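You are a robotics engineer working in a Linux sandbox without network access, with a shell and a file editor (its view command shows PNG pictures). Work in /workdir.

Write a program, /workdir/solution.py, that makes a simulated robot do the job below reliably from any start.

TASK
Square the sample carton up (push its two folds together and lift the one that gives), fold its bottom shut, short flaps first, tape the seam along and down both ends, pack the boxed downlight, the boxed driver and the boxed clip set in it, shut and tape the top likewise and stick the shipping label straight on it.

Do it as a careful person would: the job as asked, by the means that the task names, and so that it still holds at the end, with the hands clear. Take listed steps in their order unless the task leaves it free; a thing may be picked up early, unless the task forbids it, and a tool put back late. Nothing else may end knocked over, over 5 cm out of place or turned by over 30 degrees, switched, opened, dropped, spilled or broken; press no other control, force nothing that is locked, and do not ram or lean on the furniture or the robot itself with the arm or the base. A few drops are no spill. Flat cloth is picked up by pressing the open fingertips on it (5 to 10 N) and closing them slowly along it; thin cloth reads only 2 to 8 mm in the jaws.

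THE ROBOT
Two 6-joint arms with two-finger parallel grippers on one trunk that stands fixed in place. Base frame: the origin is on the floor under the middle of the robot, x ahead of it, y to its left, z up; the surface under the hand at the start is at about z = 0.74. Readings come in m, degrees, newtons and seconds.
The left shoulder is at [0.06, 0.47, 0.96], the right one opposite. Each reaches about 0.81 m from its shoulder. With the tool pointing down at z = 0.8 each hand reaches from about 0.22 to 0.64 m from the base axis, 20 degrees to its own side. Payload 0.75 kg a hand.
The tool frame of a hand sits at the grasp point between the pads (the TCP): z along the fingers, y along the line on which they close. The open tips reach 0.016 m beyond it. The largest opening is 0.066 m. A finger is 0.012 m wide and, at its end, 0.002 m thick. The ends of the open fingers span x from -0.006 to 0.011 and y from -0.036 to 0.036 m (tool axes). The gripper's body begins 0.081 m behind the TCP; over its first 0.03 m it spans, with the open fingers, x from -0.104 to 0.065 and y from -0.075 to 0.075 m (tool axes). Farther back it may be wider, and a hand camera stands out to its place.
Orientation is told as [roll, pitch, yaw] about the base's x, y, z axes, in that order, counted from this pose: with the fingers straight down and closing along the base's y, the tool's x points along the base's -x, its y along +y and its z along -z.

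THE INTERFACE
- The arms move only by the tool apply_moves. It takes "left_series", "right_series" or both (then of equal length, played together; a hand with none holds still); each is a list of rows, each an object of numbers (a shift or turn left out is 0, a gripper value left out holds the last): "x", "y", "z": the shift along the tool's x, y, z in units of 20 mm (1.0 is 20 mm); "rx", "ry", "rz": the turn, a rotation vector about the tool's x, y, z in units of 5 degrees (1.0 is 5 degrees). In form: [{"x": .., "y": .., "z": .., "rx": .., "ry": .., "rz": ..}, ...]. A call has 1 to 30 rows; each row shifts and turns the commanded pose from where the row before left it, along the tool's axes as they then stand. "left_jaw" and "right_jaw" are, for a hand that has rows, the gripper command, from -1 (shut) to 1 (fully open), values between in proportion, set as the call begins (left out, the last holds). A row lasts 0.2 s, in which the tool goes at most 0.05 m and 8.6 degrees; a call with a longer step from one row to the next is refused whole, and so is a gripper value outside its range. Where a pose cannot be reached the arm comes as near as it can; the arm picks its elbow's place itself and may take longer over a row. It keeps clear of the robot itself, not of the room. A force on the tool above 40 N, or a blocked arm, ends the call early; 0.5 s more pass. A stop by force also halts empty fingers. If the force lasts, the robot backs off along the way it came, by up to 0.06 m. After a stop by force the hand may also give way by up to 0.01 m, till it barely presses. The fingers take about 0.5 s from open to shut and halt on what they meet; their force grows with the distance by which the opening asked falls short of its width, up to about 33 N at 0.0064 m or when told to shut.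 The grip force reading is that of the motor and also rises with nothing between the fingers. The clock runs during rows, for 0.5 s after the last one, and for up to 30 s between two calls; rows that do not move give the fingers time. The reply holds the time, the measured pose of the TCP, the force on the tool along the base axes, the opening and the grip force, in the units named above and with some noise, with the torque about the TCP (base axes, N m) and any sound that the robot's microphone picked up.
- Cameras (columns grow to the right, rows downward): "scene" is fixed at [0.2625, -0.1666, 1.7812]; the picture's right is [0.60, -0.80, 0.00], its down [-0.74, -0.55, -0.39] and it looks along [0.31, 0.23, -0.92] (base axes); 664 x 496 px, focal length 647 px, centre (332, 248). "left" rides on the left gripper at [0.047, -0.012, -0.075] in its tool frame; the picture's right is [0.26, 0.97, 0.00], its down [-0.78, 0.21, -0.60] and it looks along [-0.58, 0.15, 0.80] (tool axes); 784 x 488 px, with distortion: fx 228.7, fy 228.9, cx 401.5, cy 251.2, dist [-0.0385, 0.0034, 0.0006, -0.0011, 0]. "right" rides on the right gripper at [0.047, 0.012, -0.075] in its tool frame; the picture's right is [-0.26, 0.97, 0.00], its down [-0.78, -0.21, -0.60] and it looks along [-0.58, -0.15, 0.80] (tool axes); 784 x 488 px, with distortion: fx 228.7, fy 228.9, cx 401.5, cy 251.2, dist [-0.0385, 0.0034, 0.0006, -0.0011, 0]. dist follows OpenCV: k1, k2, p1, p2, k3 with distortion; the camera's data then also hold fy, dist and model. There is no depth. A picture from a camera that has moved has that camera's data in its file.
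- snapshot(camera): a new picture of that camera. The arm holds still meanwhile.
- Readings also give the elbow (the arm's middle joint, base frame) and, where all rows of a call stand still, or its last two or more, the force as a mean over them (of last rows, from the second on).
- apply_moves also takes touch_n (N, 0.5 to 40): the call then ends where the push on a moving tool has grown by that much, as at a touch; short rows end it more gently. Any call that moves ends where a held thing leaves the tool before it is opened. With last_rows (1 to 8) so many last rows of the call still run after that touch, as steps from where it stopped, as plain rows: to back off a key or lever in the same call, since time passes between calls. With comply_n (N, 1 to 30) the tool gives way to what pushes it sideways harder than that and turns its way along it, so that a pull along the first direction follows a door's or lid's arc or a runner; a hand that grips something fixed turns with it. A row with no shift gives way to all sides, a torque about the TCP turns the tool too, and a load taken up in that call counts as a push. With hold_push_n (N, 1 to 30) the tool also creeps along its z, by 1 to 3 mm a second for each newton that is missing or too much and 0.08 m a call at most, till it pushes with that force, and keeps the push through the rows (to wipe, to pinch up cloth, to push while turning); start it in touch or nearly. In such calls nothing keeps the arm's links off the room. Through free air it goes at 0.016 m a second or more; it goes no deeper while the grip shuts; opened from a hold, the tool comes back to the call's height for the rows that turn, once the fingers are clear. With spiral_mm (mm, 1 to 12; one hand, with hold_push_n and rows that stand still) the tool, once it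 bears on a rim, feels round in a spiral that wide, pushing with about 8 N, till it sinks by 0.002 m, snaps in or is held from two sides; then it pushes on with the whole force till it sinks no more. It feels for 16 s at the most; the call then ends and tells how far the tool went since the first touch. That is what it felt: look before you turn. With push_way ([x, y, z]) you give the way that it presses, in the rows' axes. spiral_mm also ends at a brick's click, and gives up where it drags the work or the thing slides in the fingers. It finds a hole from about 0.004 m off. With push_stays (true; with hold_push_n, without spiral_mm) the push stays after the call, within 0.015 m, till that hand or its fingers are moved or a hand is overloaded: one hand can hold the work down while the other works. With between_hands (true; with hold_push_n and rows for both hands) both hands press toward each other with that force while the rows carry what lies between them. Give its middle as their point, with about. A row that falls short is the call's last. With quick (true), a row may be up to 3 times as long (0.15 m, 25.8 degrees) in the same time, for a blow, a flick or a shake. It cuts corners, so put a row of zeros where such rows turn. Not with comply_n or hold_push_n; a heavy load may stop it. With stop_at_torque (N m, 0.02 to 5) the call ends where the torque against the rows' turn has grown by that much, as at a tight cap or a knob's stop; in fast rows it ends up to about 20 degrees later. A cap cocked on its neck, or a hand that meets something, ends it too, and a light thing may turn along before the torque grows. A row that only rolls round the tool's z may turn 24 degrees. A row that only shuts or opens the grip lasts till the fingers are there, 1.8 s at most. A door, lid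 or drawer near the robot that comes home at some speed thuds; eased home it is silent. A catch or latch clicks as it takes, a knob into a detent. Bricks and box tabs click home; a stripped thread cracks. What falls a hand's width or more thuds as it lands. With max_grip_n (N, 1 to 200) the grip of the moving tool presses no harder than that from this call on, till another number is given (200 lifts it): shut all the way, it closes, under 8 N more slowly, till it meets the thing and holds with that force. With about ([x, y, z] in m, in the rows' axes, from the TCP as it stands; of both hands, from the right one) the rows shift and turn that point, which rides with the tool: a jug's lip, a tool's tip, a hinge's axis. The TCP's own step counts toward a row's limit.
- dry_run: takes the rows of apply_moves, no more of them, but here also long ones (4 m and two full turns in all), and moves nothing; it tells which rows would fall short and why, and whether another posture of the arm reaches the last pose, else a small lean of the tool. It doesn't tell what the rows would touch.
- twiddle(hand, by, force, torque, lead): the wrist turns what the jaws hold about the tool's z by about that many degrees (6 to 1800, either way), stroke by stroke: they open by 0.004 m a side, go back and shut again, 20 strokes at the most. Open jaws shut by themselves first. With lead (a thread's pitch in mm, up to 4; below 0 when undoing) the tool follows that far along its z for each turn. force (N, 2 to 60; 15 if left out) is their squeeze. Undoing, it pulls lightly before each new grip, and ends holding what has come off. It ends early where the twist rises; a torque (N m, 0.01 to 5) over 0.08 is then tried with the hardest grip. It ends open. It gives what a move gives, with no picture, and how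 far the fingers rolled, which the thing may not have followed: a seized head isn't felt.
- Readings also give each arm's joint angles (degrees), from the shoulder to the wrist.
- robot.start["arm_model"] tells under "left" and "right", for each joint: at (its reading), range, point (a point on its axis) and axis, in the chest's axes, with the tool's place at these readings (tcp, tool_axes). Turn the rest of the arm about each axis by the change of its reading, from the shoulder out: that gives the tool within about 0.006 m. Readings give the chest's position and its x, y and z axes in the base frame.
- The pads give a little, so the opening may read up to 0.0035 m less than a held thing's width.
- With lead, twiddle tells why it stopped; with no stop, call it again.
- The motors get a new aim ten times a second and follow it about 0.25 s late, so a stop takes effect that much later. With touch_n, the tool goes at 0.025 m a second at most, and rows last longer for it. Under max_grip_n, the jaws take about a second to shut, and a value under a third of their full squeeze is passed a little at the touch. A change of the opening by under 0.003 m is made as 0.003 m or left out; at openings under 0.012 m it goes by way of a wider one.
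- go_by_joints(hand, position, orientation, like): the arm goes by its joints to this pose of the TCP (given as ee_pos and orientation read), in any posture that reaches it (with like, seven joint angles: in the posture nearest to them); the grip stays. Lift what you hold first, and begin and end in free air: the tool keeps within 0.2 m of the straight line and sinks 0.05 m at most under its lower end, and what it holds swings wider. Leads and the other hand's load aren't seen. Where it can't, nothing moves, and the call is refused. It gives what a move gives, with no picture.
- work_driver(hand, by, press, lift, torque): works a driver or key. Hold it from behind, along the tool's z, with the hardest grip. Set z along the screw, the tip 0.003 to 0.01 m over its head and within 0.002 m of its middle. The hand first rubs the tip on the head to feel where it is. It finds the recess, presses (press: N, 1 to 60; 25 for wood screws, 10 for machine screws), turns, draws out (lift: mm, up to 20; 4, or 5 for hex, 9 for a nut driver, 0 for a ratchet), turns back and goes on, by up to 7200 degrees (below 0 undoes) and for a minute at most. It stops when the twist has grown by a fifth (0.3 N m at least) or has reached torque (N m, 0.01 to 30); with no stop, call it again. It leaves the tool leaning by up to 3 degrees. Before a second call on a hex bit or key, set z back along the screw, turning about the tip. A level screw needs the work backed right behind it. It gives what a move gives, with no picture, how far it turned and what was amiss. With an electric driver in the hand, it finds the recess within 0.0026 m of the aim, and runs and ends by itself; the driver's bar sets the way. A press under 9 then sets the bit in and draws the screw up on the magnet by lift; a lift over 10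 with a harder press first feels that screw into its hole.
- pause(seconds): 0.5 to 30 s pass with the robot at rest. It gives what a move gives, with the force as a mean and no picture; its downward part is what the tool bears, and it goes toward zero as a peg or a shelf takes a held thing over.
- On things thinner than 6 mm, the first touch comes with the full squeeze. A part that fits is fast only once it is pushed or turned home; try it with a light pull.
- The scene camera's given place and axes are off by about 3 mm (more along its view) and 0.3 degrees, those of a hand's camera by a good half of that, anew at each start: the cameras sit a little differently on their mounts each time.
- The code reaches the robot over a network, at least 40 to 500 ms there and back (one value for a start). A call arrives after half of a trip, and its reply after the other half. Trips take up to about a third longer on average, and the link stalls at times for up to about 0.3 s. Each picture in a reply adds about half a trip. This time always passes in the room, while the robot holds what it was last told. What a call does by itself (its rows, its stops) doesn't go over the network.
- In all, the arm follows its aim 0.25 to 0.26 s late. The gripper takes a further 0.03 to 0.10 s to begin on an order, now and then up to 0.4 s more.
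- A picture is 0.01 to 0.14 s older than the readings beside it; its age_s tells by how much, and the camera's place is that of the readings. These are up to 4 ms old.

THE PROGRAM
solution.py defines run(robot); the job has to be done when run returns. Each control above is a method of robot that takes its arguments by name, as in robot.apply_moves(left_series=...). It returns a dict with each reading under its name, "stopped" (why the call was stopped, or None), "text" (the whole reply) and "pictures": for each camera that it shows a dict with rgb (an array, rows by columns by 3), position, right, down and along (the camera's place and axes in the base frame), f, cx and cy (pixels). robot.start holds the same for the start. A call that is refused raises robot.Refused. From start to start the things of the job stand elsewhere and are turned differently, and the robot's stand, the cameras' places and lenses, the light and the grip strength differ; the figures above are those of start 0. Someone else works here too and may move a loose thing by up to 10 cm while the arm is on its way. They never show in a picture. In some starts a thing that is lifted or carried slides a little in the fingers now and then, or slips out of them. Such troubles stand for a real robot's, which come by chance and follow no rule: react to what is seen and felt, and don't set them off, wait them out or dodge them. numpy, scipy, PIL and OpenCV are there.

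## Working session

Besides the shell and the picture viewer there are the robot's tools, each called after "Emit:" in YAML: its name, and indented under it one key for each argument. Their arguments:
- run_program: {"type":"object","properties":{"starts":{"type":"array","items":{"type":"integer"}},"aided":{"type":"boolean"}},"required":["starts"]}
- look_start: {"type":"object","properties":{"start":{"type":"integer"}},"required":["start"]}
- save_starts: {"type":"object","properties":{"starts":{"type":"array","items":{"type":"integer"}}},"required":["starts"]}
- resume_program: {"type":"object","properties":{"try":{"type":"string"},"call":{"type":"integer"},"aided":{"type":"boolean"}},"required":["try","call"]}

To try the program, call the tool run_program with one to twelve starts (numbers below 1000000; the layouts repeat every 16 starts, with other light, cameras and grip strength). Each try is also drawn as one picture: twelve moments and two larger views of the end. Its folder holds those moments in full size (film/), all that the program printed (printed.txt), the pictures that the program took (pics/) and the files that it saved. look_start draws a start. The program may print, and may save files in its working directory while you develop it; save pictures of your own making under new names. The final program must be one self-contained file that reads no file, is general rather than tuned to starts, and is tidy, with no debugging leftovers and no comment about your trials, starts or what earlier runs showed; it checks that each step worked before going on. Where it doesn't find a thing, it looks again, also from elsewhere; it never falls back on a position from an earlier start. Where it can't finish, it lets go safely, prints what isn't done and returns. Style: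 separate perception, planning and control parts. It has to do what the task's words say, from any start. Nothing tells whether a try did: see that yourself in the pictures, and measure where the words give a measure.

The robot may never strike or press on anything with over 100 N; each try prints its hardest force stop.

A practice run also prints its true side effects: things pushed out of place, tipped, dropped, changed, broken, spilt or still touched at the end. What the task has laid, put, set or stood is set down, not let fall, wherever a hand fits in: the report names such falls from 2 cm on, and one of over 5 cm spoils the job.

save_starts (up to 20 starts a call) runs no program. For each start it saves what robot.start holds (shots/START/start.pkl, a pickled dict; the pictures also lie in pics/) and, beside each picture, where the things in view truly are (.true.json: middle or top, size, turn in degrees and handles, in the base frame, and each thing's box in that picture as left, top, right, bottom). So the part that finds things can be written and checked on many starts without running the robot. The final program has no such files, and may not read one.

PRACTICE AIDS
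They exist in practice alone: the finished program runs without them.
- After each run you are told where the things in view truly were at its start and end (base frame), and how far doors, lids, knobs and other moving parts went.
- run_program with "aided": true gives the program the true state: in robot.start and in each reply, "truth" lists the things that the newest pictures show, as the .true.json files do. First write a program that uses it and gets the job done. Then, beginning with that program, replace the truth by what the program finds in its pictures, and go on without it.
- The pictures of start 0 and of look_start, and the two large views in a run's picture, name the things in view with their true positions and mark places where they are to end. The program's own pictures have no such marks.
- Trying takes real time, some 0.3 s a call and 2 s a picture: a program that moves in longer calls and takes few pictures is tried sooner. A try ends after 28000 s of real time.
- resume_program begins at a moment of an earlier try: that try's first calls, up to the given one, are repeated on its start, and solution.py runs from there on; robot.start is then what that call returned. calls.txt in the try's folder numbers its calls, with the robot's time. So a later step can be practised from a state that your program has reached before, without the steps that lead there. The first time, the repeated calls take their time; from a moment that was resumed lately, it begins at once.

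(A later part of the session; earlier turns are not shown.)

Emit:
run_program:
  starts: [2,3,5,6,8,9,10,12]
  aided: true

```text
start 2: the program ran to its end; ended at 601 s after 277 calls; force stops 0; side effects: none; picture: runs/101_start2/film.png
truly, at the start (base frame, m): sample carton middle [0.375, -0.019, 0.742], turned -90.0 degrees; boxed downlight middle [0.459, 0.278, 0.761], turned -105.0 degrees; sample carton inside top [0.33, -0.019, 0.828], turned -90.0 degrees; boxed driver middle [0.582, -0.021, 0.756], turned 45.0 degrees; boxed clip set middle [0.221, 0.209, 0.755], turned -92.0 degrees; shipping label middle [0.61, -0.304, 0.815], turned -90.0 degrees; sample carton left wall middle [0.375, 0.016, 0.749], turned to 2.0 degrees (shut 90.0, open 0.0); sample carton left top flap middle [0.465, 0.016, 0.749], turned to 0.0 degrees (shut 90.0, open 0.0); sample carton left bottom flap middle [0.285, 0.016, 0.749], turned to 0.0 degrees (shut 90.0, open 0.0); sample carton front top flap middle [0.469, -0.019, 0.742], turned to 0.0 degrees (shut 90.0, open 0.0); sample carton front bottom flap middle [0.281, -0.019, 0.742], turned to 0.0 degrees (shut 90.0, open 0.0); sample carton back bottom flap middle [0.281, -0.189, 0.752], turned to 0.0 degrees (shut 90.0, open 0.0); sample carton back wall middle [0.375, -0.189, 0.752], turned to 178.0 degrees (shut 90.0, open 0.0); sample carton back top flap middle [0.469, -0.189, 0.752], turned to 0.0 degrees (shut 90.0, open 0.0); leaflet middle [0.764, 0.056, 0.873], turned -90.0 degrees; red tape gun middle [0.399, -0.457, 0.769], turned 5.0 degrees
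truly, at the end (base frame, m): boxed downlight middle [0.459, 0.278, 0.761], turned -105.0 degrees; sample carton inside top [0.27, 0.005, 0.829], turned -102.0 degrees; boxed driver middle [0.605, 0.017, 0.756], turned 28.0 degrees; boxed clip set middle [0.221, 0.209, 0.755], turned -92.0 degrees; shipping label middle [0.61, -0.304, 0.815], turned -90.0 degrees
truly, parts that move: sample carton left wall turns from 90 (shut) to 0 (open) degrees: 2 at the start, 2 to 2 on the way, 2 at the end; sample carton left top flap turns from 90 (shut) to 0 (open) degrees: 0 at the start, -0.3 to 0 on the way, -0.3 at the end; sample carton left bottom flap turns from 90 (shut) to 0 (open) degrees: 0 at the start, 0 to 0.1 on the way, 0.1 at the end; sample carton front top flap turns from 90 (shut) to 0 (open) degrees: 0 at the start, 0 to 0.5 on the way, 0.5 at the end; sample carton front bottom flap turns from 90 (shut) to 0 (open) degrees: 0 at the start, 0 to 0.1 on the way, 0.1 at the end; sample carton back bottom flap turns from 90 (shut) to 0 (open) degrees: 0 at the start, 0 to 0.1 on the way, 0.1 at the end; sample carton back wall turns from 90 (shut) to 0 (open) degrees: 178 at the start, 178 to 178 on the way, 178 at the end; sample carton back top flap turns from 90 (shut) to 0 (open) degrees: 0 at the start, 0 to 0.6 on the way, 0.6 at the end
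Trouble: the tape gun is not to be seen
Trouble: the tape gun is not to be seen

start 3: the program ran to its end; ended at 908 s after 396 calls; force stops 0; side effects: none; picture: runs/101_start3/film.png
truly, at the start (base frame, m): sample carton middle [0.375, -0.019, 0.742], turned -90.0 degrees; boxed downlight middle [0.511, 0.307, 0.761], turned -18.0 degrees; sample carton inside top [0.33, -0.019, 0.828], turned -90.0 degrees; boxed driver middle [0.406, 0.17, 0.756], turned 120.0 degrees; boxed clip set middle [0.256, 0.273, 0.755], turned -83.0 degrees; shipping label middle [0.61, -0.304, 0.815], turned -90.0 degrees; sample carton back wall middle [0.375, -0.189, 0.752], turned to 178.0 degrees (shut 90.0, open 0.0); sample carton back bottom flap middle [0.281, -0.189, 0.752], turned to 0.0 degrees (shut 90.0, open 0.0); sample carton front bottom flap middle [0.281, -0.019, 0.742], turned to 0.0 degrees (shut 90.0, open 0.0); sample carton left wall middle [0.375, 0.016, 0.749], turned to 2.0 degrees (shut 90.0, open 0.0); sample carton left bottom flap middle [0.285, 0.016, 0.749], turned to 0.0 degrees (shut 90.0, open 0.0); sample carton back top flap middle [0.469, -0.189, 0.752], turned to 0.0 degrees (shut 90.0, open 0.0); sample carton front top flap middle [0.469, -0.019, 0.742], turned to 0.0 degrees (shut 90.0, open 0.0); sample carton left top flap middle [0.465, 0.016, 0.749], turned to 0.0 degrees (shut 90.0, open 0.0); red tape gun middle [0.399, -0.457, 0.769], turned 5.0 degrees; label feeder middle [0.636, -0.304, 0.777], turned -90.0 degrees
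truly, at the end (base frame, m): boxed downlight middle [0.511, 0.307, 0.761], turned -18.0 degrees; sample carton inside top [0.175, -0.079, 0.829], turned -109.0 degrees; boxed driver middle [0.406, 0.17, 0.756], turned 120.0 degrees; boxed clip set middle [0.256, 0.273, 0.755], turned -83.0 degrees; shipping label middle [0.61, -0.304, 0.815], turned -90.0 degrees; sample carton right top flap middle [0.237, -0.317, 0.745], turned to -0.1 degrees (shut 90.0, open 0.0)
truly, parts that move: sample carton back wall turns from 90 (shut) to 0 (open) degrees: 178 at the start, 178 to 178 on the way, 178 at the end; sample carton back bottom flap turns from 90 (shut) to 0 (open) degrees: 0 at the start, 0 to 0 on the way, 0 at the end; sample carton front bottom flap turns from 90 (shut) to 0 (open) degrees: 0 at the start, 0 to 0.1 on the way, 0 at the end; sample carton left wall turns from 90 (shut) to 0 (open) degrees: 2 at the start, 2 to 2 on the way, 2 at the end; sample carton left bottom flap turns from 90 (shut) to 0 (open) degrees: 0 at the start, 0 to 0 on the way, 0 at the end; sample carton back top flap turns from 90 (shut) to 0 (open) degrees: 0 at the start, 0 to 0.6 on the way, 0.4 at the end; sample carton front top flap turns from 90 (shut) to 0 (open) degrees: 0 at the start, -0.1 to 0.2 on the way, -0 at the end; sample carton left top flap turns from 90 (shut) to 0 (open) degrees: 0 at the start, 0 to 0.4 on the way, 0.4 at the end
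Trouble: the tape gun is not to be seen
Trouble: the tape gun is not to be seen

start 5: the program ran to its end; ended at 753 s after 361 calls; force stops 0; side effects: none; picture: runs/101_start5/film.png
truly, at the start (base frame, m): sample carton middle [0.375, 0.131, 0.742], turned -90.0 degrees; boxed downlight middle [0.588, 0.186, 0.761], turned -106.0 degrees; sample carton inside top [0.33, 0.131, 0.828], turned -90.0 degrees; boxed driver middle [0.493, 0.364, 0.756], turned 97.0 degrees; boxed clip set middle [0.281, 0.358, 0.755], turned -4.0 degrees; shipping label middle [0.61, -0.154, 0.815], turned -90.0 degrees; sample carton back wall middle [0.375, -0.039, 0.752], turned to 178.0 degrees (shut 90.0, open 0.0); sample carton back bottom flap middle [0.281, -0.039, 0.752], turned to 0.0 degrees (shut 90.0, open 0.0); sample carton back top flap middle [0.469, -0.039, 0.752], turned to 0.0 degrees (shut 90.0, open 0.0); sample carton front bottom flap middle [0.281, 0.131, 0.742], turned to 0.0 degrees (shut 90.0, open 0.0); sample carton left wall middle [0.375, 0.166, 0.749], turned to 2.0 degrees (shut 90.0, open 0.0); sample carton left bottom flap middle [0.285, 0.166, 0.749], turned to 0.0 degrees (shut 90.0, open 0.0); sample carton front top flap middle [0.469, 0.131, 0.742], turned to 0.0 degrees (shut 90.0, open 0.0); sample carton left top flap middle [0.465, 0.166, 0.749], turned to 0.0 degrees (shut 90.0, open 0.0); red tape gun middle [0.399, -0.307, 0.769], turned 5.0 degrees; label feeder middle [0.636, -0.154, 0.777], turned -90.0 degrees
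truly, at the end (base frame, m): sample carton middle [0.376, 0.134, 0.742], turned -90.0 degrees; boxed downlight middle [0.588, 0.186, 0.761], turned -106.0 degrees; sample carton inside top [0.331, 0.134, 0.828], turned -90.0 degrees; boxed driver middle [0.493, 0.364, 0.756], turned 97.0 degrees; boxed clip set middle [0.281, 0.358, 0.755], turned -4.0 degrees; shipping label middle [0.61, -0.154, 0.815], turned -90.0 degrees; red tape gun middle [0.4, -0.308, 0.769], turned 5.0 degrees
truly, parts that move: sample carton back wall turns from 90 (shut) to 0 (open) degrees: 178 at the start, 178 to 178 on the way, 178 at the end; sample carton back bottom flap turns from 90 (shut) to 0 (open) degrees: 0 at the start, 0 to 0 on the way, 0 at the end; sample carton back top flap turns from 90 (shut) to 0 (open) degrees: 0 at the start, 0 to 0 on the way, 0 at the end; sample carton front bottom flap turns from 90 (shut) to 0 (open) degrees: 0 at the start, 0 to 0 on the way, 0 at the end; sample carton left wall turns from 90 (shut) to 0 (open) degrees: 2 at the start, 2 to 2 on the way, 2 at the end; sample carton left bottom flap turns from 90 (shut) to 0 (open) degrees: 0 at the start, 0 to 0 on the way, 0 at the end; sample carton front top flap turns from 90 (shut) to 0 (open) degrees: 0 at the start, 0 to 0 on the way, 0 at the end; sample carton left top flap turns from 90 (shut) to 0 (open) degrees: 0 at the start, 0 to 0 on the way, 0 at the end

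start 6: the program ran to its end; ended at 1242 s after 509 calls; force stops 0; side effects: none; picture: runs/101_start6/film.png
truly, at the start (base frame, m): sample carton middle [0.425, -0.069, 0.742], turned -90.0 degrees; boxed downlight middle [0.558, 0.236, 0.761], turned 100.0 degrees; sample carton inside top [0.38, -0.069, 0.828], turned -90.0 degrees; boxed driver middle [0.455, 0.196, 0.756], turned -94.0 degrees; boxed clip set middle [0.348, 0.267, 0.755], turned -172.0 degrees; shipping label middle [0.66, -0.354, 0.815], turned -90.0 degrees; sample carton back bottom flap middle [0.331, -0.239, 0.752], turned to 0.0 degrees (shut 90.0, open 0.0); sample carton front bottom flap middle [0.331, -0.069, 0.742], turned to 0.0 degrees (shut 90.0, open 0.0); sample carton left bottom flap middle [0.335, -0.034, 0.749], turned to 0.0 degrees (shut 90.0, open 0.0); sample carton back wall middle [0.425, -0.239, 0.752], turned to 178.0 degrees (shut 90.0, open 0.0); sample carton left wall middle [0.425, -0.034, 0.749], turned to 2.0 degrees (shut 90.0, open 0.0); sample carton back top flap middle [0.519, -0.239, 0.752], turned to 0.0 degrees (shut 90.0, open 0.0); sample carton front top flap middle [0.519, -0.069, 0.742], turned to 0.0 degrees (shut 90.0, open 0.0); sample carton left top flap middle [0.515, -0.034, 0.749], turned to 0.0 degrees (shut 90.0, open 0.0)
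truly, at the end (base frame, m): sample carton middle [0.313, -0.148, 0.742], turned -138.0 degrees; boxed downlight middle [0.558, 0.236, 0.761], turned 100.0 degrees; sample carton inside top [0.284, -0.115, 0.828], turned -138.0 degrees; boxed driver middle [0.455, 0.196, 0.756], turned -94.0 degrees; boxed clip set middle [0.348, 0.267, 0.755], turned -172.0 degrees; shipping label middle [0.66, -0.354, 0.815], turned -90.0 degrees; sample carton back top flap middle [0.248, -0.331, 0.751], turned to 0.3 degrees (shut 90.0, open 0.0)
truly, parts that move: sample carton back bottom flap turns from 90 (shut) to 0 (open) degrees: 0 at the start, 0 to 0.1 on the way, 0.1 at the end; sample carton front bottom flap turns from 90 (shut) to 0 (open) degrees: 0 at the start, 0 to 0.4 on the way, 0.4 at the end; sample carton left bottom flap turns from 90 (shut) to 0 (open) degrees: 0 at the start, -0.2 to 0 on the way, -0.2 at the end; sample carton back wall turns from 90 (shut) to 0 (open) degrees: 178 at the start, 178 to 178 on the way, 178 at the end; sample carton left wall turns from 90 (shut) to 0 (open) degrees: 2 at the start, 2 to 2 on the way, 2 at the end; sample carton back top flap turns from 90 (shut) to 0 (open) degrees: 0 at the start, 0 to 0.3 on the way, 0.3 at the end; sample carton front top flap turns from 90 (shut) to 0 (open) degrees: 0 at the start, 0 to 0.3 on the way, 0.3 at the end; sample carton left top flap turns from 90 (shut) to 0 (open) degrees: 0 at the start, 0 to 0.1 on the way, 0.1 at the end
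Trouble: the tape gun has been moved
Trouble: the tape gun lies so that it cannot be taken

start 8: the program ran to its end; ended at 621 s after 296 calls; force stops 0; side effects: none; picture: runs/101_start8/film.png
truly, at the start (base frame, m): sample carton middle [0.391, -0.049, 0.742], turned -79.0 degrees; boxed downlight middle [0.553, 0.284, 0.761], turned 2.0 degrees; sample carton inside top [0.347, -0.058, 0.828], turned -79.0 degrees; boxed driver middle [0.575, 0.043, 0.756], turned -52.0 degrees; boxed clip set middle [0.278, 0.346, 0.755], turned -19.0 degrees; shipping label middle [0.628, -0.265, 0.815], turned -97.0 degrees; sample carton back wall middle [0.423, -0.216, 0.752], turned to 178.0 degrees (shut 90.0, open 0.0); sample carton back bottom flap middle [0.33, -0.234, 0.752], turned to 0.0 degrees (shut 90.0, open 0.0); sample carton back top flap middle [0.515, -0.199, 0.752], turned to 0.0 degrees (shut 90.0, open 0.0); sample carton front bottom flap middle [0.299, -0.067, 0.742], turned to 0.0 degrees (shut 90.0, open 0.0); sample carton left wall middle [0.385, -0.015, 0.749], turned to 2.0 degrees (shut 90.0, open 0.0); sample carton left bottom flap middle [0.296, -0.032, 0.749], turned to 0.0 degrees (shut 90.0, open 0.0); sample carton front top flap middle [0.483, -0.032, 0.742], turned to 0.0 degrees (shut 90.0, open 0.0); sample carton left top flap middle [0.473, 0.002, 0.749], turned to 0.0 degrees (shut 90.0, open 0.0); label feeder middle [0.653, -0.268, 0.777], turned -97.0 degrees; red tape gun middle [0.489, -0.484, 0.769], turned -8.0 degrees
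truly, at the end (base frame, m): sample carton middle [0.283, -0.118, 0.742], turned -110.0 degrees; boxed downlight middle [0.553, 0.284, 0.761], turned 2.0 degrees; sample carton inside top [0.241, -0.103, 0.828], turned -110.0 degrees; boxed driver middle [0.572, 0.046, 0.756], turned -51.0 degrees; boxed clip set middle [0.278, 0.346, 0.755], turned -19.0 degrees; shipping label middle [0.627, -0.265, 0.815], turned -97.0 degrees; sample carton right top flap middle [0.3, -0.342, 0.745], turned to -0.0 degrees (shut 90.0, open 0.0); sample carton back top flap middle [0.315, -0.31, 0.751], turned to 0.4 degrees (shut 90.0, open 0.0); sample carton right wall middle [0.215, -0.312, 0.745], turned to 2.0 degrees (shut 90.0, open 0.0)
truly, parts that move: sample carton back wall turns from 90 (shut) to 0 (open) degrees: 178 at the start, 178 to 178 on the way, 178 at the end; sample carton back bottom flap turns from 90 (shut) to 0 (open) degrees: 0 at the start, 0 to 0 on the way, 0 at the end; sample carton back top flap turns from 90 (shut) to 0 (open) degrees: 0 at the start, 0 to 0.4 on the way, 0.4 at the end; sample carton front bottom flap turns from 90 (shut) to 0 (open) degrees: 0 at the start, 0 to 0 on the way, 0 at the end; sample carton left wall turns from 90 (shut) to 0 (open) degrees: 2 at the start, 2 to 2 on the way, 2 at the end; sample carton left bottom flap turns from 90 (shut) to 0 (open) degrees: 0 at the start, 0 to 0 on the way, 0 at the end; sample carton front top flap turns from 90 (shut) to 0 (open) degrees: 0 at the start, 0 to 0 on the way, 0 at the end; sample carton left top flap turns from 90 (shut) to 0 (open) degrees: 0 at the start, 0 to 0.4 on the way, 0.3 at the end
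Trouble: the tape gun lies so that it cannot be taken
Trouble: the tape gun lies so that it cannot be taken

start 9: the program ran to its end; ended at 372 s after 185 calls; force stops 0; side effects: none; picture: runs/101_start9/film.png
truly, at the start (base frame, m): sample carton middle [0.375, -0.019, 0.742], turned -90.0 degrees; boxed downlight middle [0.545, 0.195, 0.761], turned -158.0 degrees; sample carton inside top [0.33, -0.019, 0.828], turned -90.0 degrees; boxed driver middle [0.396, 0.333, 0.756], turned -171.0 degrees; boxed clip set middle [0.391, 0.218, 0.755], turned 64.0 degrees; shipping label middle [0.61, -0.304, 0.815], turned -90.0 degrees; sample carton back wall middle [0.375, -0.189, 0.752], turned to 178.0 degrees (shut 90.0, open 0.0); sample carton back bottom flap middle [0.281, -0.189, 0.752], turned to 0.0 degrees (shut 90.0, open 0.0); sample carton front bottom flap middle [0.281, -0.019, 0.742], turned to 0.0 degrees (shut 90.0, open 0.0); sample carton left wall middle [0.375, 0.016, 0.749], turned to 2.0 degrees (shut 90.0, open 0.0); sample carton left bottom flap middle [0.285, 0.016, 0.749], turned to 0.0 degrees (shut 90.0, open 0.0); sample carton back top flap middle [0.469, -0.189, 0.752], turned to 0.0 degrees (shut 90.0, open 0.0); sample carton front top flap middle [0.469, -0.019, 0.742], turned to 0.0 degrees (shut 90.0, open 0.0); sample carton left top flap middle [0.465, 0.016, 0.749], turned to 0.0 degrees (shut 90.0, open 0.0); leaflet middle [0.764, 0.056, 0.873], turned -90.0 degrees; label feeder middle [0.636, -0.304, 0.777], turned -90.0 degrees
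truly, at the end (base frame, m): sample carton middle [0.375, -0.019, 0.742], turned -90.0 degrees; boxed downlight middle [0.545, 0.195, 0.761], turned -158.0 degrees; sample carton inside top [0.33, -0.019, 0.828], turned -90.0 degrees; boxed driver middle [0.396, 0.333, 0.756], turned -171.0 degrees; boxed clip set middle [0.391, 0.218, 0.755], turned 64.0 degrees; shipping label middle [0.61, -0.304, 0.815], turned -90.0 degrees
truly, parts that move: sample carton back wall turns from 90 (shut) to 0 (open) degrees: 178 at the start, 178 to 178 on the way, 178 at the end; sample carton back bottom flap turns from 90 (shut) to 0 (open) degrees: 0 at the start, 0 to 0 on the way, 0 at the end; sample carton front bottom flap turns from 90 (shut) to 0 (open) degrees: 0 at the start, 0 to 0 on the way, 0 at the end; sample carton left wall turns from 90 (shut) to 0 (open) degrees: 2 at the start, 2 to 2 on the way, 2 at the end; sample carton left bottom flap turns from 90 (shut) to 0 (open) degrees: 0 at the start, 0 to 0 on the way, 0 at the end; sample carton back top flap turns from 90 (shut) to 0 (open) degrees: 0 at the start, 0 to 0 on the way, 0 at the end; sample carton front top flap turns from 90 (shut) to 0 (open) degrees: 0 at the start, 0 to 0 on the way, 0 at the end; sample carton left top flap turns from 90 (shut) to 0 (open) degrees: 0 at the start, 0 to 0 on the way, 0 at the end
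Trouble: the tape gun lies so that it cannot be taken
Trouble: the tape gun lies so that it cannot be taken

start 10: the program ran to its end; ended at 475 s after 191 calls; force stops 0; side effects: none; picture: runs/101_start10/film.png
truly, at the start (base frame, m): sample carton middle [0.474, -0.017, 0.742], turned -97.0 degrees; boxed downlight middle [0.457, 0.318, 0.761], turned -152.0 degrees; sample carton inside top [0.43, -0.012, 0.828], turned -97.0 degrees; boxed driver middle [0.287, 0.178, 0.756], turned -74.0 degrees; boxed clip set middle [0.296, 0.343, 0.755], turned 62.0 degrees; shipping label middle [0.635, -0.247, 0.815], turned -100.0 degrees; sample carton back bottom flap middle [0.361, -0.175, 0.752], turned to 0.0 degrees (shut 90.0, open 0.0); sample carton back wall middle [0.454, -0.186, 0.752], turned to 178.0 degrees (shut 90.0, open 0.0); sample carton front bottom flap middle [0.381, -0.006, 0.742], turned to 0.0 degrees (shut 90.0, open 0.0); sample carton left bottom flap middle [0.389, 0.028, 0.749], turned to 0.0 degrees (shut 90.0, open 0.0); sample carton left wall middle [0.478, 0.018, 0.749], turned to 2.0 degrees (shut 90.0, open 0.0); sample carton back top flap middle [0.547, -0.197, 0.752], turned to 0.0 degrees (shut 90.0, open 0.0); sample carton front top flap middle [0.567, -0.028, 0.742], turned to 0.0 degrees (shut 90.0, open 0.0); sample carton left top flap middle [0.567, 0.007, 0.749], turned to 0.0 degrees (shut 90.0, open 0.0); label feeder middle [0.661, -0.252, 0.777], turned -100.0 degrees
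truly, at the end (base frame, m): boxed downlight middle [0.457, 0.318, 0.761], turned -152.0 degrees; sample carton inside top [0.427, -0.011, 0.828], turned -97.0 degrees; boxed driver middle [0.287, 0.178, 0.756], turned -74.0 degrees; boxed clip set middle [0.296, 0.343, 0.755], turned 62.0 degrees; shipping label middle [0.635, -0.247, 0.815], turned -100.0 degrees
truly, parts that move: sample carton back bottom flap turns from 90 (shut) to 0 (open) degrees: 0 at the start, -0.2 to 0 on the way, -0.2 at the end; sample carton back wall turns from 90 (shut) to 0 (open) degrees: 178 at the start, 178 to 178 on the way, 178 at the end; sample carton front bottom flap turns from 90 (shut) to 0 (open) degrees: 0 at the start, 0 to 0.3 on the way, 0.3 at the end; sample carton left bottom flap turns from 90 (shut) to 0 (open) degrees: 0 at the start, 0 to 0.1 on the way, 0.1 at the end; sample carton left wall turns from 90 (shut) to 0 (open) degrees: 2 at the start, 2 to 2 on the way, 2 at the end; sample carton back top flap turns from 90 (shut) to 0 (open) degrees: 0 at the start, 0 to 0.5 on the way, 0.5 at the end; sample carton front top flap turns from 90 (shut) to 0 (open) degrees: 0 at the start, 0 to 0.5 on the way, 0.5 at the end; sample carton left top flap turns from 90 (shut) to 0 (open) degrees: 0 at the start, -0.2 to 0 on the way, -0.2 at the end
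Trouble: the tape gun is not to be seen
Trouble: the tape gun is not to be seen

start 12: the program ran to its end; ended at 412 s after 196 calls; force stops 0; side effects: none; picture: runs/101_start12/film.png
truly, at the start (base frame, m): sample carton middle [0.427, -0.102, 0.742], turned -88.0 degrees; boxed downlight middle [0.651, 0.137, 0.761], turned 67.0 degrees; sample carton inside top [0.382, -0.104, 0.828], turned -88.0 degrees; boxed driver middle [0.413, 0.124, 0.756], turned 97.0 degrees; boxed clip set middle [0.547, 0.334, 0.755], turned 90.0 degrees; shipping label middle [0.713, -0.28, 0.815], turned -70.0 degrees; sample carton left bottom flap middle [0.336, -0.07, 0.749], turned to 0.0 degrees (shut 90.0, open 0.0); sample carton front bottom flap middle [0.333, -0.106, 0.742], turned to 0.0 degrees (shut 90.0, open 0.0); sample carton left wall middle [0.425, -0.067, 0.749], turned to 2.0 degrees (shut 90.0, open 0.0); sample carton back bottom flap middle [0.339, -0.275, 0.752], turned to 0.0 degrees (shut 90.0, open 0.0); sample carton back wall middle [0.433, -0.272, 0.752], turned to 178.0 degrees (shut 90.0, open 0.0); sample carton left top flap middle [0.515, -0.064, 0.749], turned to 0.0 degrees (shut 90.0, open 0.0); sample carton front top flap middle [0.521, -0.099, 0.742], turned to 0.0 degrees (shut 90.0, open 0.0); sample carton back top flap middle [0.527, -0.269, 0.752], turned to 0.0 degrees (shut 90.0, open 0.0)
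truly, at the end (base frame, m): sample carton middle [0.427, -0.102, 0.742], turned -88.0 degrees; boxed downlight middle [0.651, 0.137, 0.761], turned 67.0 degrees; sample carton inside top [0.382, -0.104, 0.828], turned -88.0 degrees; boxed driver middle [0.413, 0.124, 0.756], turned 97.0 degrees; boxed clip set middle [0.547, 0.334, 0.755], turned 90.0 degrees; shipping label middle [0.713, -0.28, 0.815], turned -70.0 degrees; sample carton back bottom flap middle [0.339, -0.275, 0.752], turned to 0.0 degrees (shut 90.0, open 0.0)
truly, parts that move: sample carton left bottom flap turns from 90 (shut) to 0 (open) degrees: 0 at the start, 0 to 0 on the way, 0 at the end; sample carton front bottom flap turns from 90 (shut) to 0 (open) degrees: 0 at the start, 0 to 0 on the way, 0 at the end; sample carton left wall turns from 90 (shut) to 0 (open) degrees: 2 at the start, 2 to 2 on the way, 2 at the end; sample carton back bottom flap turns from 90 (shut) to 0 (open) degrees: 0 at the start, 0 to 0 on the way, 0 at the end; sample carton back wall turns from 90 (shut) to 0 (open) degrees: 178 at the start, 178 to 178 on the way, 178 at the end; sample carton left top flap turns from 90 (shut) to 0 (open) degrees: 0 at the start, 0 to 0 on the way, 0 at the end; sample carton front top flap turns from 90 (shut) to 0 (open) degrees: 0 at the start, 0 to 0 on the way, 0 at the end; sample carton back top flap turns from 90 (shut) to 0 (open) degrees: 0 at the start, 0 to 0 on the way, 0 at the end
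Trouble: the tape gun lies so that it cannot be taken
Trouble: the tape gun lies so that it cannot be taken
```

```bash
cd /workdir && for d in runs/101_start*; do echo "== $d"; grep -E "DROP|LANDED|BACK|MOVE GUN|TROUBLE|EXC|T est .*gun|T slid|STOPPED|ELSEWH" $d/log.txt | sed -n '/DROP/,$p' | cut -c1-170; done
```

```text
== runs/101_start10
85/176 DROP False 0.78 [ 568.2 -196.   884.4]
86/179 STOPPED stopped in row 5 (right hand): the held thing left the tool; the commanded pose is now the measured one
112/217 T LANDED red tape gun [ 667 -130  805] yaw 116.0 tilt 90
116/218 ELSEWHERE tape gun right 
133/274 ELSEWHERE tape gun left 
150/330 TROUBLE Trouble the tape gun is not to be seen return_gun:2836 bring_gun:2787 see_gun:2385 search:2349
157/362 ELSEWHERE tape gun right 170/170 doubt 0.4 [170] []
174/419 ELSEWHERE tape gun left 170/170 doubt 0.4 [170] []
191/475 TROUBLE Trouble the tape gun is not to be seen return_gun:2836 bring_gun:2787 see_gun:2385 search:2349
191/475 EXC prog.Trouble: the tape gun is not to be seen
== runs/101_start12
85/143 DROP True 0.51 [ 526.4 -393.2  907.6]
113/185 T LANDED red tape gun [ 752 -752  789] yaw 115.0 tilt 90
117/186 ELSEWHERE tape gun right 
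134/240 T est [ 755. -756.  789.] 115 red tape gun [ 752 -752  789] yaw 115.0 tilt 90
134/240    MOVE GUN 0 4 [ 661.4 -672.5  887.1] [ 0.5 -0.2 -0.8]
140/276 T est [ 755. -755.  789.] 115 red tape gun [ 752 -752  789] yaw 115.0 tilt 90
145/296 T slid red tape gun [ 748 -742  789] yaw 80.0 tilt 90
152/303 ELSEWHERE tape gun right 
169/357 T est [ 750. -746.  789.] 79 red tape gun [ 748 -741  789] yaw 79.0 tilt 90
169/357    MOVE GUN 0 4 [ 722.5 -623.   887.1] [ 0.8 -0.2 -0.6]
175/375 T est [ 752. -746.  789.] 79 red tape gun [ 748 -741  789] yaw 79.0 tilt 90
183/394 T slid red tape gun [ 751 -727  789] yaw 43.0 tilt 90
190/401 T est [ 747. -727.  789.] 42 red tape gun [ 751 -727  789] yaw 43.0 tilt 90
190/401 TROUBLE OutOfReach the tape gun lies so that it cannot be taken return_gun:2836 bring_gun:2793
196/401 T est [ 747. -728.  789.] 42 red tape gun [ 751 -727  789] yaw 43.0 tilt 90
196/401 TROUBLE OutOfReach the tape gun lies so that it cannot be taken return_gun:2836 bring_gun:2793
196/401 EXC prog.OutOfReach: the tape gun lies so that it cannot be taken
== runs/101_start2
86/144 DROP True 0.51 [ 469.1 -362.9  903.1]
114/186 T LANDED red tape gun [ 737 -512  769] yaw 136.0 tilt 0
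118/187 T est [ 741. -506.  769.] 136 red tape gun [ 737 -512  769] yaw 136.0 tilt 0
118/187    MOVE GUN 0 13 [ 719.2 -485.1  796. ] [ 0.3 -0.  -0.9]
124/208 T est [ 744. -506.  769.] 137 red tape gun [ 737 -512  769] yaw 136.0 tilt 0
131/226 T slid red tape gun [ 421 -459  769] yaw 135.0 tilt 0
138/233 T est [ 418. -454.  769.] 136 red tape gun [ 412 -458  769] yaw 136.0 tilt 0
138/233    MOVE GUN 200 13 [ 472.2 -483.9  755. ] [ 0.  0. -1.]
144/257 T est [ 419. -453.  769.] 136 red tape gun [ 412 -458  769] yaw 136.0 tilt 0
151/273 T slid red tape gun [ 395 -455  769] yaw 5.0 tilt 0
159/282 T est [ 400. -451.  769.] 6 red tape gun [ 395 -455  769] yaw 5.0 tilt 0
159/282 T BACK red tape gun [ 395 -455  769] yaw 5.0 tilt 0
162/282 T est [ 400. -451.  769.] 6 red tape gun [ 395 -455  769] yaw 5.0 tilt 0
168/294 T est [ 401. -452.  769.] 6 red tape gun [ 395 -455  769] yaw 5.0 tilt 0
177/314 DROP False 0.32 [ 544.8 -372.5  920.2]
178/317 STOPPED stopped in row 8 (right hand): the held thing left the tool; the commanded pose is now the measured one
204/353 T LANDED red tape gun [ 561 -178  805] yaw 114.0 tilt 36
208/354 ELSEWHERE tape gun right 
222/406 ELSEWHERE tape gun left 
239/461 TROUBLE Trouble the tape gun is not to be seen return_gun:2836 bring_gun:2787 see_gun:2385 search:2349
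246/493 ELSEWHERE tape gun right 156/156 doubt 0.3 [156] []
260/546 ELSEWHERE tape gun left 156/156 doubt 0.3 [156] []
277/601 TROUBLE Trouble the tape gun is not to be seen return_gun:2836 bring_gun:2787 see_gun:2385 search:2349
277/601 EXC prog.Trouble: the tape gun is not to be seen
== runs/101_start3
85/142 DROP False 0.68 [ 533.9 -243.5  940.6]
86/144 STOPPED stopped in row 5 (right hand): the held thing left the tool; the commanded pose is now the measured one
112/180 T LANDED red tape gun [ 479 -467 1030] yaw -44.0 tilt 91
116/181 T est [618. -72. 769.] 100 red tape gun [ 479 -467 1030] yaw -44.0 tilt 91
116/181    MOVE GUN 0 13 [612.7 -42.4 796. ] [ 0.3  0.7 -0.7]
122/204 T est [619. -72. 769.] 100 red tape gun [616 -77 769] yaw 99.0 tilt 0
130/226 T slid red tape gun [ 418 -388  772] yaw 150.0 tilt 9
137/235 T est [ 420. -391.  769.] 148 red tape gun [ 416 -396  769] yaw 147.0 tilt 0
137/235    MOVE GUN 200 13 [ 479.5 -410.   755. ] [ 0.  0. -1.]
143/260 T est [ 419. -393.  769.] 147 red tape gun [ 416 -396  769] yaw 147.0 tilt 0
150/289 T slid red tape gun [ 399 -461  769] yaw 5.0 tilt 0
158/298 T est [ 404. -457.  769.] 6 red tape gun [ 399 -461  769] yaw 5.0 tilt 0
158/298 T BACK red tape gun [ 399 -461  769] yaw 5.0 tilt 0
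161/298 T est [ 404. -457.  769.] 6 red tape gun [ 399 -461  769] yaw 5.0 tilt 0
167/310 T est [ 402. -458.  769.] 5 red tape gun [ 399 -461  769] yaw 5.0 tilt 0
177/334 DROP True 0.65 [ 489.4 -410.1  935.5]
205/375 T LANDED red tape gun [ 702 -427  769] yaw 176.0 tilt 0
209/376 T est [ 706. -421.  769.] 176 red tape gun [ 702 -427  769] yaw 176.0 tilt 0
209/376    MOVE GUN 0 13 [ 676.4 -418.8  796. ] [ 0.3  0.  -0.9]
215/397 T est [ 706. -423.  769.] 177 red tape gun [ 702 -427  769] yaw 176.0 tilt 0
224/417 T slid red tape gun [ 414 -459  769] yaw 179.0 tilt 0
231/425 T est [ 412. -454.  769.] 179 red tape gun [ 408 -459  769] yaw 178.0 tilt 0
231/425    MOVE GUN 200 13 [ 497.4 -439.5  755. ] [ 0.3 -0.  -0.9]
238/447 T est [ 412. -455.  769.] 179 red tape gun [ 408 -459  769] yaw 178.0 tilt 0
245/476 T slid red tape gun [ 401 -460  769] yaw 5.0 tilt 1
253/485 T est [ 406. -456.  769.] 6 red tape gun [ 401 -460  769] yaw 5.0 tilt 0
253/485 T BACK red tape gun [ 401 -460  769] yaw 5.0 tilt 0
256/485 T est [ 406. -456.  769.] 6 red tape gun [ 401 -460  769] yaw 5.0 tilt 0
262/497 T est [ 404. -457.  769.] 6 red tape gun [ 401 -460  769] yaw 5.0 tilt 0
272/520 DROP True 0.37 [ 444.9 -326.7  960.3]
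300/561 T LANDED red tape gun [ 582 -658  789] yaw 120.0 tilt 90
304/562 ELSEWHERE tape gun right 
318/614 T est [ 585. -655.  789.] 120 red tape gun [ 582 -658  789] yaw 120.0 tilt 90
318/614    MOVE GUN 0 4 [ 523.  -647.2  827.2] [ 0.  0. -1.]
324/649 ELSEWHERE tape gun left 
341/705 TROUBLE Trouble the tape gun is not to be seen return_gun:2836 bring_gun:2796 come_over_gun:2779 see_gun:2385 search:2349
352/743 ELSEWHERE tape gun right 132/132 doubt 0.3 [132] []
369/798 T est [ 586. -656.  789.] 120 red tape gun [ 582 -658  789] yaw 120.0 tilt 90
369/798    MOVE GUN 0 4 [ 524.  -648.4  827.2] [ 0.  0. -1.]
375/816 ELSEWHERE tape gun left 132/132 doubt 0.3 [132] []
392/871 TROUBLE Trouble the tape gun is not to be seen return_gun:2836 bring_gun:2796 come_over_gun:2779 see_gun:2385 search:2349
396/908 EXC prog.Trouble: the tape gun is not to be seen
== runs/101_start5
85/165 DROP True 0.32 [ 435.2 -259.5  966.5]
113/213 T LANDED red tape gun [ 682 -426  769] yaw 140.0 tilt 0
117/215 T est [ 684. -425.  769.] 140 red tape gun [ 682 -426  769] yaw 140.0 tilt 0
117/215    MOVE GUN 0 13 [ 661.4 -405.3  796. ] [ 0.3  0.  -0.9]
123/238 T est [ 684. -426.  769.] 140 red tape gun [ 682 -426  769] yaw 140.0 tilt 0
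131/259 T slid red tape gun [ 414 -309  769] yaw 140.0 tilt 0
138/268 T est [ 411. -309.  769.] 140 red tape gun [ 407 -310  769] yaw 140.0 tilt 0
138/268    MOVE GUN 200 13 [ 467.  -334.7  755. ] [ 0.  0. -1.]
145/295 T est [ 410. -310.  769.] 140 red tape gun [ 407 -310  769] yaw 140.0 tilt 0
155/318 T slid red tape gun [ 399 -308  769] yaw 5.0 tilt 0
163/329 T est [ 403. -308.  769.] 5 red tape gun [ 399 -308  769] yaw 5.0 tilt 0
163/329 T BACK red tape gun [ 399 -308  769] yaw 5.0 tilt 0
166/329 T est [ 403. -308.  769.] 5 red tape gun [ 399 -308  769] yaw 5.0 tilt 0
172/344 T est [ 401. -309.  769.] 5 red tape gun [ 399 -308  769] yaw 5.0 tilt 0
184/373 DROP True 0.28 [ 427.1 -255.4  968. ]
212/422 T LANDED red tape gun [ 759 -451  769] yaw 135.0 tilt 0
216/424 T est [ 762. -451.  769.] 134 red tape gun [ 759 -451  769] yaw 135.0 tilt 0
216/424    MOVE GUN 0 13 [ 741.2 -429.2  796. ] [ 0.6  0.  -0.8]
223/453 T est [ 761. -452.  769.] 135 red tape gun [ 759 -451  769] yaw 135.0 tilt 0
230/474 T slid red tape gun [ 423 -314  769] yaw 131.0 tilt 0
237/482 T est [ 411. -313.  769.] 132 red tape gun [ 408 -314  769] yaw 132.0 tilt 0
237/482    MOVE GUN 200 13 [ 463.2 -346.8  755. ] [ 0.  0. -1.]
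244/506 T est [ 411. -314.  769.] 132 red tape gun [ 408 -314  769] yaw 132.0 tilt 0
254/530 T slid red tape gun [ 401 -308  769] yaw 5.0 tilt 0
262/540 T est [ 405. -308.  769.] 5 red tape gun [ 401 -308  769] yaw 5.0 tilt 0
262/540 T BACK red tape gun [ 401 -308  769] yaw 5.0 tilt 0
265/540 T est [ 405. -308.  769.] 5 red tape gun [ 401 -308  769] yaw 5.0 tilt 0
271/555 T est [ 403. -309.  769.] 5 red tape gun [ 401 -308  769] yaw 5.0 tilt 0
282/583 DROP True 0.74 [ 506.9 -321.9  924.3]
310/632 T LANDED red tape gun [ 673 -373  769] yaw 127.0 tilt 0
314/633 T est [ 676. -372.  769.] 127 red tape gun [ 673 -373  769] yaw 127.0 tilt 0
314/633    MOVE GUN 0 13 [ 658.  -348.1  796. ] [ 0.3  0.1 -0.9]
320/658 T est [ 675. -373.  769.] 127 red tape gun [ 673 -373  769] yaw 127.0 tilt 0
329/681 T slid red tape gun [ 415 -312  769] yaw 126.0 tilt 0
336/690 T est [ 412. -310.  769.] 127 red tape gun [ 408 -311  769] yaw 127.0 tilt 0
336/690    MOVE GUN 200 13 [ 460.4 -348.6  755. ] [ 0.  0. -1.]
343/717 T est [ 412. -312.  769.] 127 red tape gun [ 408 -311  769] yaw 127.0 tilt 0
353/741 T slid red tape gun [ 400 -308  769] yaw 5.0 tilt 0
361/752 T est [ 404. -308.  769.] 5 red tape gun [ 400 -308  769] yaw 5.0 tilt 0
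361/752 T BACK red tape gun [ 400 -308  769] yaw 5.0 tilt 0
== runs/101_start6
84/154 DROP False 0.31 [ 577.4 -425.2  915.7]
85/157 STOPPED stopped in row 9 (right hand): the held thing left the tool; the commanded pose is now the measured one
111/198 T LANDED red tape gun [ 685 -168  769] yaw 133.0 tilt 0
115/199 T est [ 684. -168.  769.] 133 red tape gun [ 685 -168  769] yaw 133.0 tilt 0
115/199    MOVE GUN 0 13 [ 663.1 -146.4  796. ] [ 0.5  0.3 -0.8]
121/222 T est [ 682. -166.  769.] 133 red tape gun [ 685 -168  769] yaw 133.0 tilt 0
130/246 T slid red tape gun [ 447 -436  772] yaw -164.0 tilt 9
137/254 T est [ 439. -442.  769.] -167 red tape gun [ 442 -442  769] yaw -167.0 tilt 0
137/254    MOVE GUN 200 13 [ 518.2 -407.3  755. ] [ 0.3  0.1 -0.9]
144/294 T est [ 439. -441.  769.] -167 red tape gun [ 442 -442  769] yaw -167.0 tilt 0
154/318 T slid red tape gun [ 448 -507  769] yaw 5.0 tilt 0
162/329 T est [ 445. -509.  769.] 5 red tape gun [ 448 -507  769] yaw 5.0 tilt 0
162/329 T BACK red tape gun [ 448 -507  769] yaw 5.0 tilt 0
165/329 T est [ 445. -509.  769.] 5 red tape gun [ 448 -507  769] yaw 5.0 tilt 0
171/343 T est [ 446. -507.  769.] 5 red tape gun [ 448 -507  769] yaw 5.0 tilt 0
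183/376 DROP True 0.68 [ 528.9 -448.2  901.8]
211/422 T LANDED red tape gun [ 723 -684  769] yaw 175.0 tilt 179
215/423 ELSEWHERE tape gun right 
229/477 T est [ 718. -684.  767.] 174 red tape gun [ 723 -684  769] yaw 175.0 tilt 179
229/477    MOVE GUN 0 13 [ 688.4 -681.1  796. ] [ 0.3 -0.1 -0.9]
235/514 T est [ 719. -684.  767.] 174 red tape gun [ 723 -684  769] yaw 175.0 tilt 179
241/540 T slid red tape gun [ 465 -513  770] yaw 175.0 tilt 178
248/548 T est [ 456. -513.  767.] 174 red tape gun [ 460 -513  767] yaw 175.0 tilt 176
248/548    MOVE GUN 12 12 [ 582.6 -542.8  747.5] [ 0.3 -0.  -1. ]
254/586 T est [ 456. -514.  767.] 175 red tape gun [ 460 -513  767] yaw 175.0 tilt 176
265/629 T slid red tape gun [ 461 -520  773] yaw -8.0 tilt 6
273/640 T est [ 455. -522.  769.] -8 red tape gun [ 458 -519  769] yaw -8.0 tilt 0
273/640    MOVE GUN 200 13 [ 393.8 -529.   755. ] [ 0.  0. -1.]
279/653 T est [ 456. -520.  769.] -8 red tape gun [ 458 -519  769] yaw -8.0 tilt 0
288/669 T slid red tape gun [ 448 -506  769] yaw 6.0 tilt 0
296/680 T est [ 446. -508.  769.] 6 red tape gun [ 448 -506  769] yaw 6.0 tilt 0
296/680 T BACK red tape gun [ 448 -506  769] yaw 6.0 tilt 0
299/680 T est [ 445. -508.  769.] 6 red tape gun [ 448 -506  769] yaw 6.0 tilt 0
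305/691 T est [ 446. -506.  769.] 6 red tape gun [ 448 -506  769] yaw 6.0 tilt 0
317/719 DROP True 0.24 [ 434.5 -297.9  912.8]
345/767 T LANDED red tape gun [ 607 -727  789] yaw 114.0 tilt 90
349/768 ELSEWHERE tape gun right 
363/823 T est [ 599. -720.  785.] 114 red tape gun [ 607 -727  789] yaw 114.0 tilt 90
363/823    MOVE GUN 0 4 [ 630.4 -667.1  834.6] [ 0.3 -0.1 -0.9]
369/859 T est [ 605. -728.  789.] 114 red tape gun [ 607 -727  789] yaw 114.0 tilt 90
369/859 TROUBLE Trouble the tape gun has been moved return_gun:2836 bring_gun:2796 come_over_gun:2780
380/876 ELSEWHERE tape gun right 169/169 doubt 0.3 [169] []
397/935 T est [ 605. -728.  789.] 114 red tape gun [ 607 -727  789] yaw 114.0 tilt 90
397/935    MOVE GUN 0 4 [ 544.  -713.2  827.2] [ 0.3 -0.2 -0.9]
403/953 T est [ 604. -727.  789.] 114 red tape gun [ 607 -727  789] yaw 114.0 tilt 90
411/975 T slid red tape gun [ 660 -712  789] yaw 97.0 tilt 90
418/983 ELSEWHERE tape gun right 169/169 doubt 0.3 [169] []
435/1041 T est [ 658. -712.  789.] 96 red tape gun [ 660 -711  789] yaw 97.0 tilt 90
435/1041    MOVE GUN 0 4 [ 604.5 -680.3  827.2] [ 0.3 -0.1 -0.9]
441/1056 T est [ 658. -712.  789.] 96 red tape gun [ 660 -711  789] yaw 97.0 tilt 90
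449/1079 T slid red tape gun [ 715 -713  789] yaw 78.0 tilt 90
456/1087 ELSEWHERE tape gun right 169/169 doubt 0.3 [169] []
473/1144 T est [ 713. -714.  789.] 77 red tape gun [ 715 -713  789] yaw 78.0 tilt 90
473/1144    MOVE GUN 0 4 [ 672.4 -666.   827.2] [ 0.7 -0.2 -0.7]
479/1161 T est [ 713. -713.  789.] 78 red tape gun [ 715 -713  789] yaw 78.0 tilt 90
485/1177 T slid red tape gun [ 769 -729  789] yaw 59.0 tilt 90
492/1185 ELSEWHERE tape gun right 169/169 doubt 0.3 [169] []
509/1242 T est [ 767. -729.  789.] 59 red tape gun [ 769 -729  789] yaw 59.0 tilt 90
509/1242 TROUBLE OutOfReach the tape gun lies so that it cannot be taken return_gun:2836 bring_gun:2793
509/1242 EXC prog.OutOfReach: the tape gun lies so that it cannot be taken
== runs/101_start8
86/144 DROP False 0.76 [ 562.5 -225.1  886.3]
87/146 STOPPED stopped in row 6 (right hand): the held thing left the tool; the commanded pose is now the measured one
113/183 T LANDED red tape gun [ 664 -152  769] yaw 127.0 tilt 0
117/184 T est [ 663. -152.  769.] 127 red tape gun [ 664 -152  769] yaw 127.0 tilt 0
117/184    MOVE GUN 0 13 [620.2 -96.3 796. ] [ 0.7  0.  -0.7]
124/208 T est [ 663. -150.  769.] 128 red tape gun [ 664 -152  769] yaw 127.0 tilt 0
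133/241 T slid red tape gun [ 642 -148  769] yaw 167.0 tilt 0
139/247 T est [ 642. -148.  769.] 167 red tape gun [ 642 -148  769] yaw 167.0 tilt 0
139/247    MOVE GUN 0 13 [ 573.7 -132.3  796. ] [ 0.3  0.2 -0.9]
145/260 T est [ 640. -145.  769.] 168 red tape gun [ 642 -148  769] yaw 167.0 tilt 0
151/276 T slid red tape gun [ 614 -149  769] yaw -180.0 tilt 0
158/283 T est [ 614. -149.  769.] -179 red tape gun [ 614 -149  769] yaw -180.0 tilt 0
158/283    MOVE GUN 0 13 [ 583.9 -149.7  796. ] [ 0.3  0.  -0.9]
164/292 T est [ 612. -147.  769.] -180 red tape gun [ 614 -149  769] yaw -180.0 tilt 0
173/312 T slid red tape gun [ 485 -442  769] yaw -138.0 tilt 0
180/320 T est [ 478. -445.  769.] -137 red tape gun [ 479 -446  769] yaw -138.0 tilt 0
180/320    MOVE GUN 200 13 [ 510.6 -392.3  755. ] [ 0.  0. -1.]
186/359 T est [ 478. -445.  769.] -138 red tape gun [ 479 -446  769] yaw -138.0 tilt 0
196/391 T slid red tape gun [ 489 -487  769] yaw -9.0 tilt 0
204/400 T est [ 487. -487.  769.] -9 red tape gun [ 489 -487  769] yaw -9.0 tilt 0
204/400 T BACK red tape gun [ 489 -487  769] yaw -9.0 tilt 0
207/400 T est [ 487. -487.  769.] -9 red tape gun [ 489 -487  769] yaw -9.0 tilt 0
213/412 T est [ 488. -487.  769.] -9 red tape gun [ 489 -487  769] yaw -9.0 tilt 0
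223/436 DROP True 0.53 [ 510.1 -400.7  904.1]
226/442 STOPPED stopped in row 1 (right hand): the held thing left the tool; the commanded pose is now the measured one
251/478 T LANDED red tape gun [ 764 -796  769] yaw 68.0 tilt 0
255/479 ELSEWHERE tape gun right 
272/534 T est [ 767. -794.  769.] 67 red tape gun [ 764 -796  769] yaw 68.0 tilt 0
272/534 TROUBLE OutOfReach the tape gun lies so that it cannot be taken return_gun:2836 bring_gun:2793
279/565 ELSEWHERE tape gun right 141/141 doubt 0.3 [141] []
296/621 T est [ 767. -794.  769.] 68 red tape gun [ 764 -796  769] yaw 68.0 tilt 0
296/621 TROUBLE OutOfReach the tape gun lies so that it cannot be taken return_gun:2836 bring_gun:2793
296/621 EXC prog.OutOfReach: the tape gun lies so that it cannot be taken
== runs/101_start9
86/141 DROP False 0.60 [ 546.3 -278.1  889.8]
87/143 STOPPED stopped in row 7 (right hand): the held thing left the tool; the commanded pose is now the measured one
113/179 T LANDED red tape gun [ 733 -199  789] yaw 155.0 tilt 90
117/180 T est [ 735. -202.  789.] 156 red tape gun [ 733 -199  789] yaw 155.0 tilt 90
117/180    MOVE GUN 0 4 [ 679.9 -231.9  827.2] [ 0.7  0.3 -0.7]
123/218 T est [ 736. -200.  789.] 155 red tape gun [ 733 -199  789] yaw 155.0 tilt 90
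130/241 T slid red tape gun [ 759 -157  793] yaw 148.0 tilt 74
137/248 T est [ 753. -174.  789.] 155 red tape gun [ 759 -157  793] yaw 148.0 tilt 74
137/248    MOVE GUN 0 4 [ 627.2 -170.2  887.1] [ 0.6  0.3 -0.7]
143/286 T est [ 754. -172.  789.] 155 red tape gun [ 751 -171  789] yaw 155.0 tilt 90
151/305 T slid red tape gun [ 747 -164  793] yaw 132.0 tilt 74
158/312 T est [ 741. -176.  789.] 136 red tape gun [ 747 -164  793] yaw 132.0 tilt 74
158/312    MOVE GUN 0 4 [ 622.5 -132.5  887.1] [ 0.6  0.4 -0.7]
164/328 T est [ 740. -177.  789.] 137 red tape gun [ 736 -175  789] yaw 137.0 tilt 90
172/352 T slid red tape gun [ 743 -167  794] yaw 119.0 tilt 65
179/359 T est [ 755. -174.  789.] 120 red tape gun [ 743 -167  794] yaw 119.0 tilt 65
179/359 TROUBLE OutOfReach the tape gun lies so that it cannot be taken return_gun:2836 bring_gun:2793
185/359 T est [ 755. -174.  789.] 120 red tape gun [ 743 -167  794] yaw 119.0 tilt 65
185/359 TROUBLE OutOfReach the tape gun lies so that it cannot be taken return_gun:2836 bring_gun:2793
185/359 EXC prog.OutOfReach: the tape gun lies so that it cannot be taken
```

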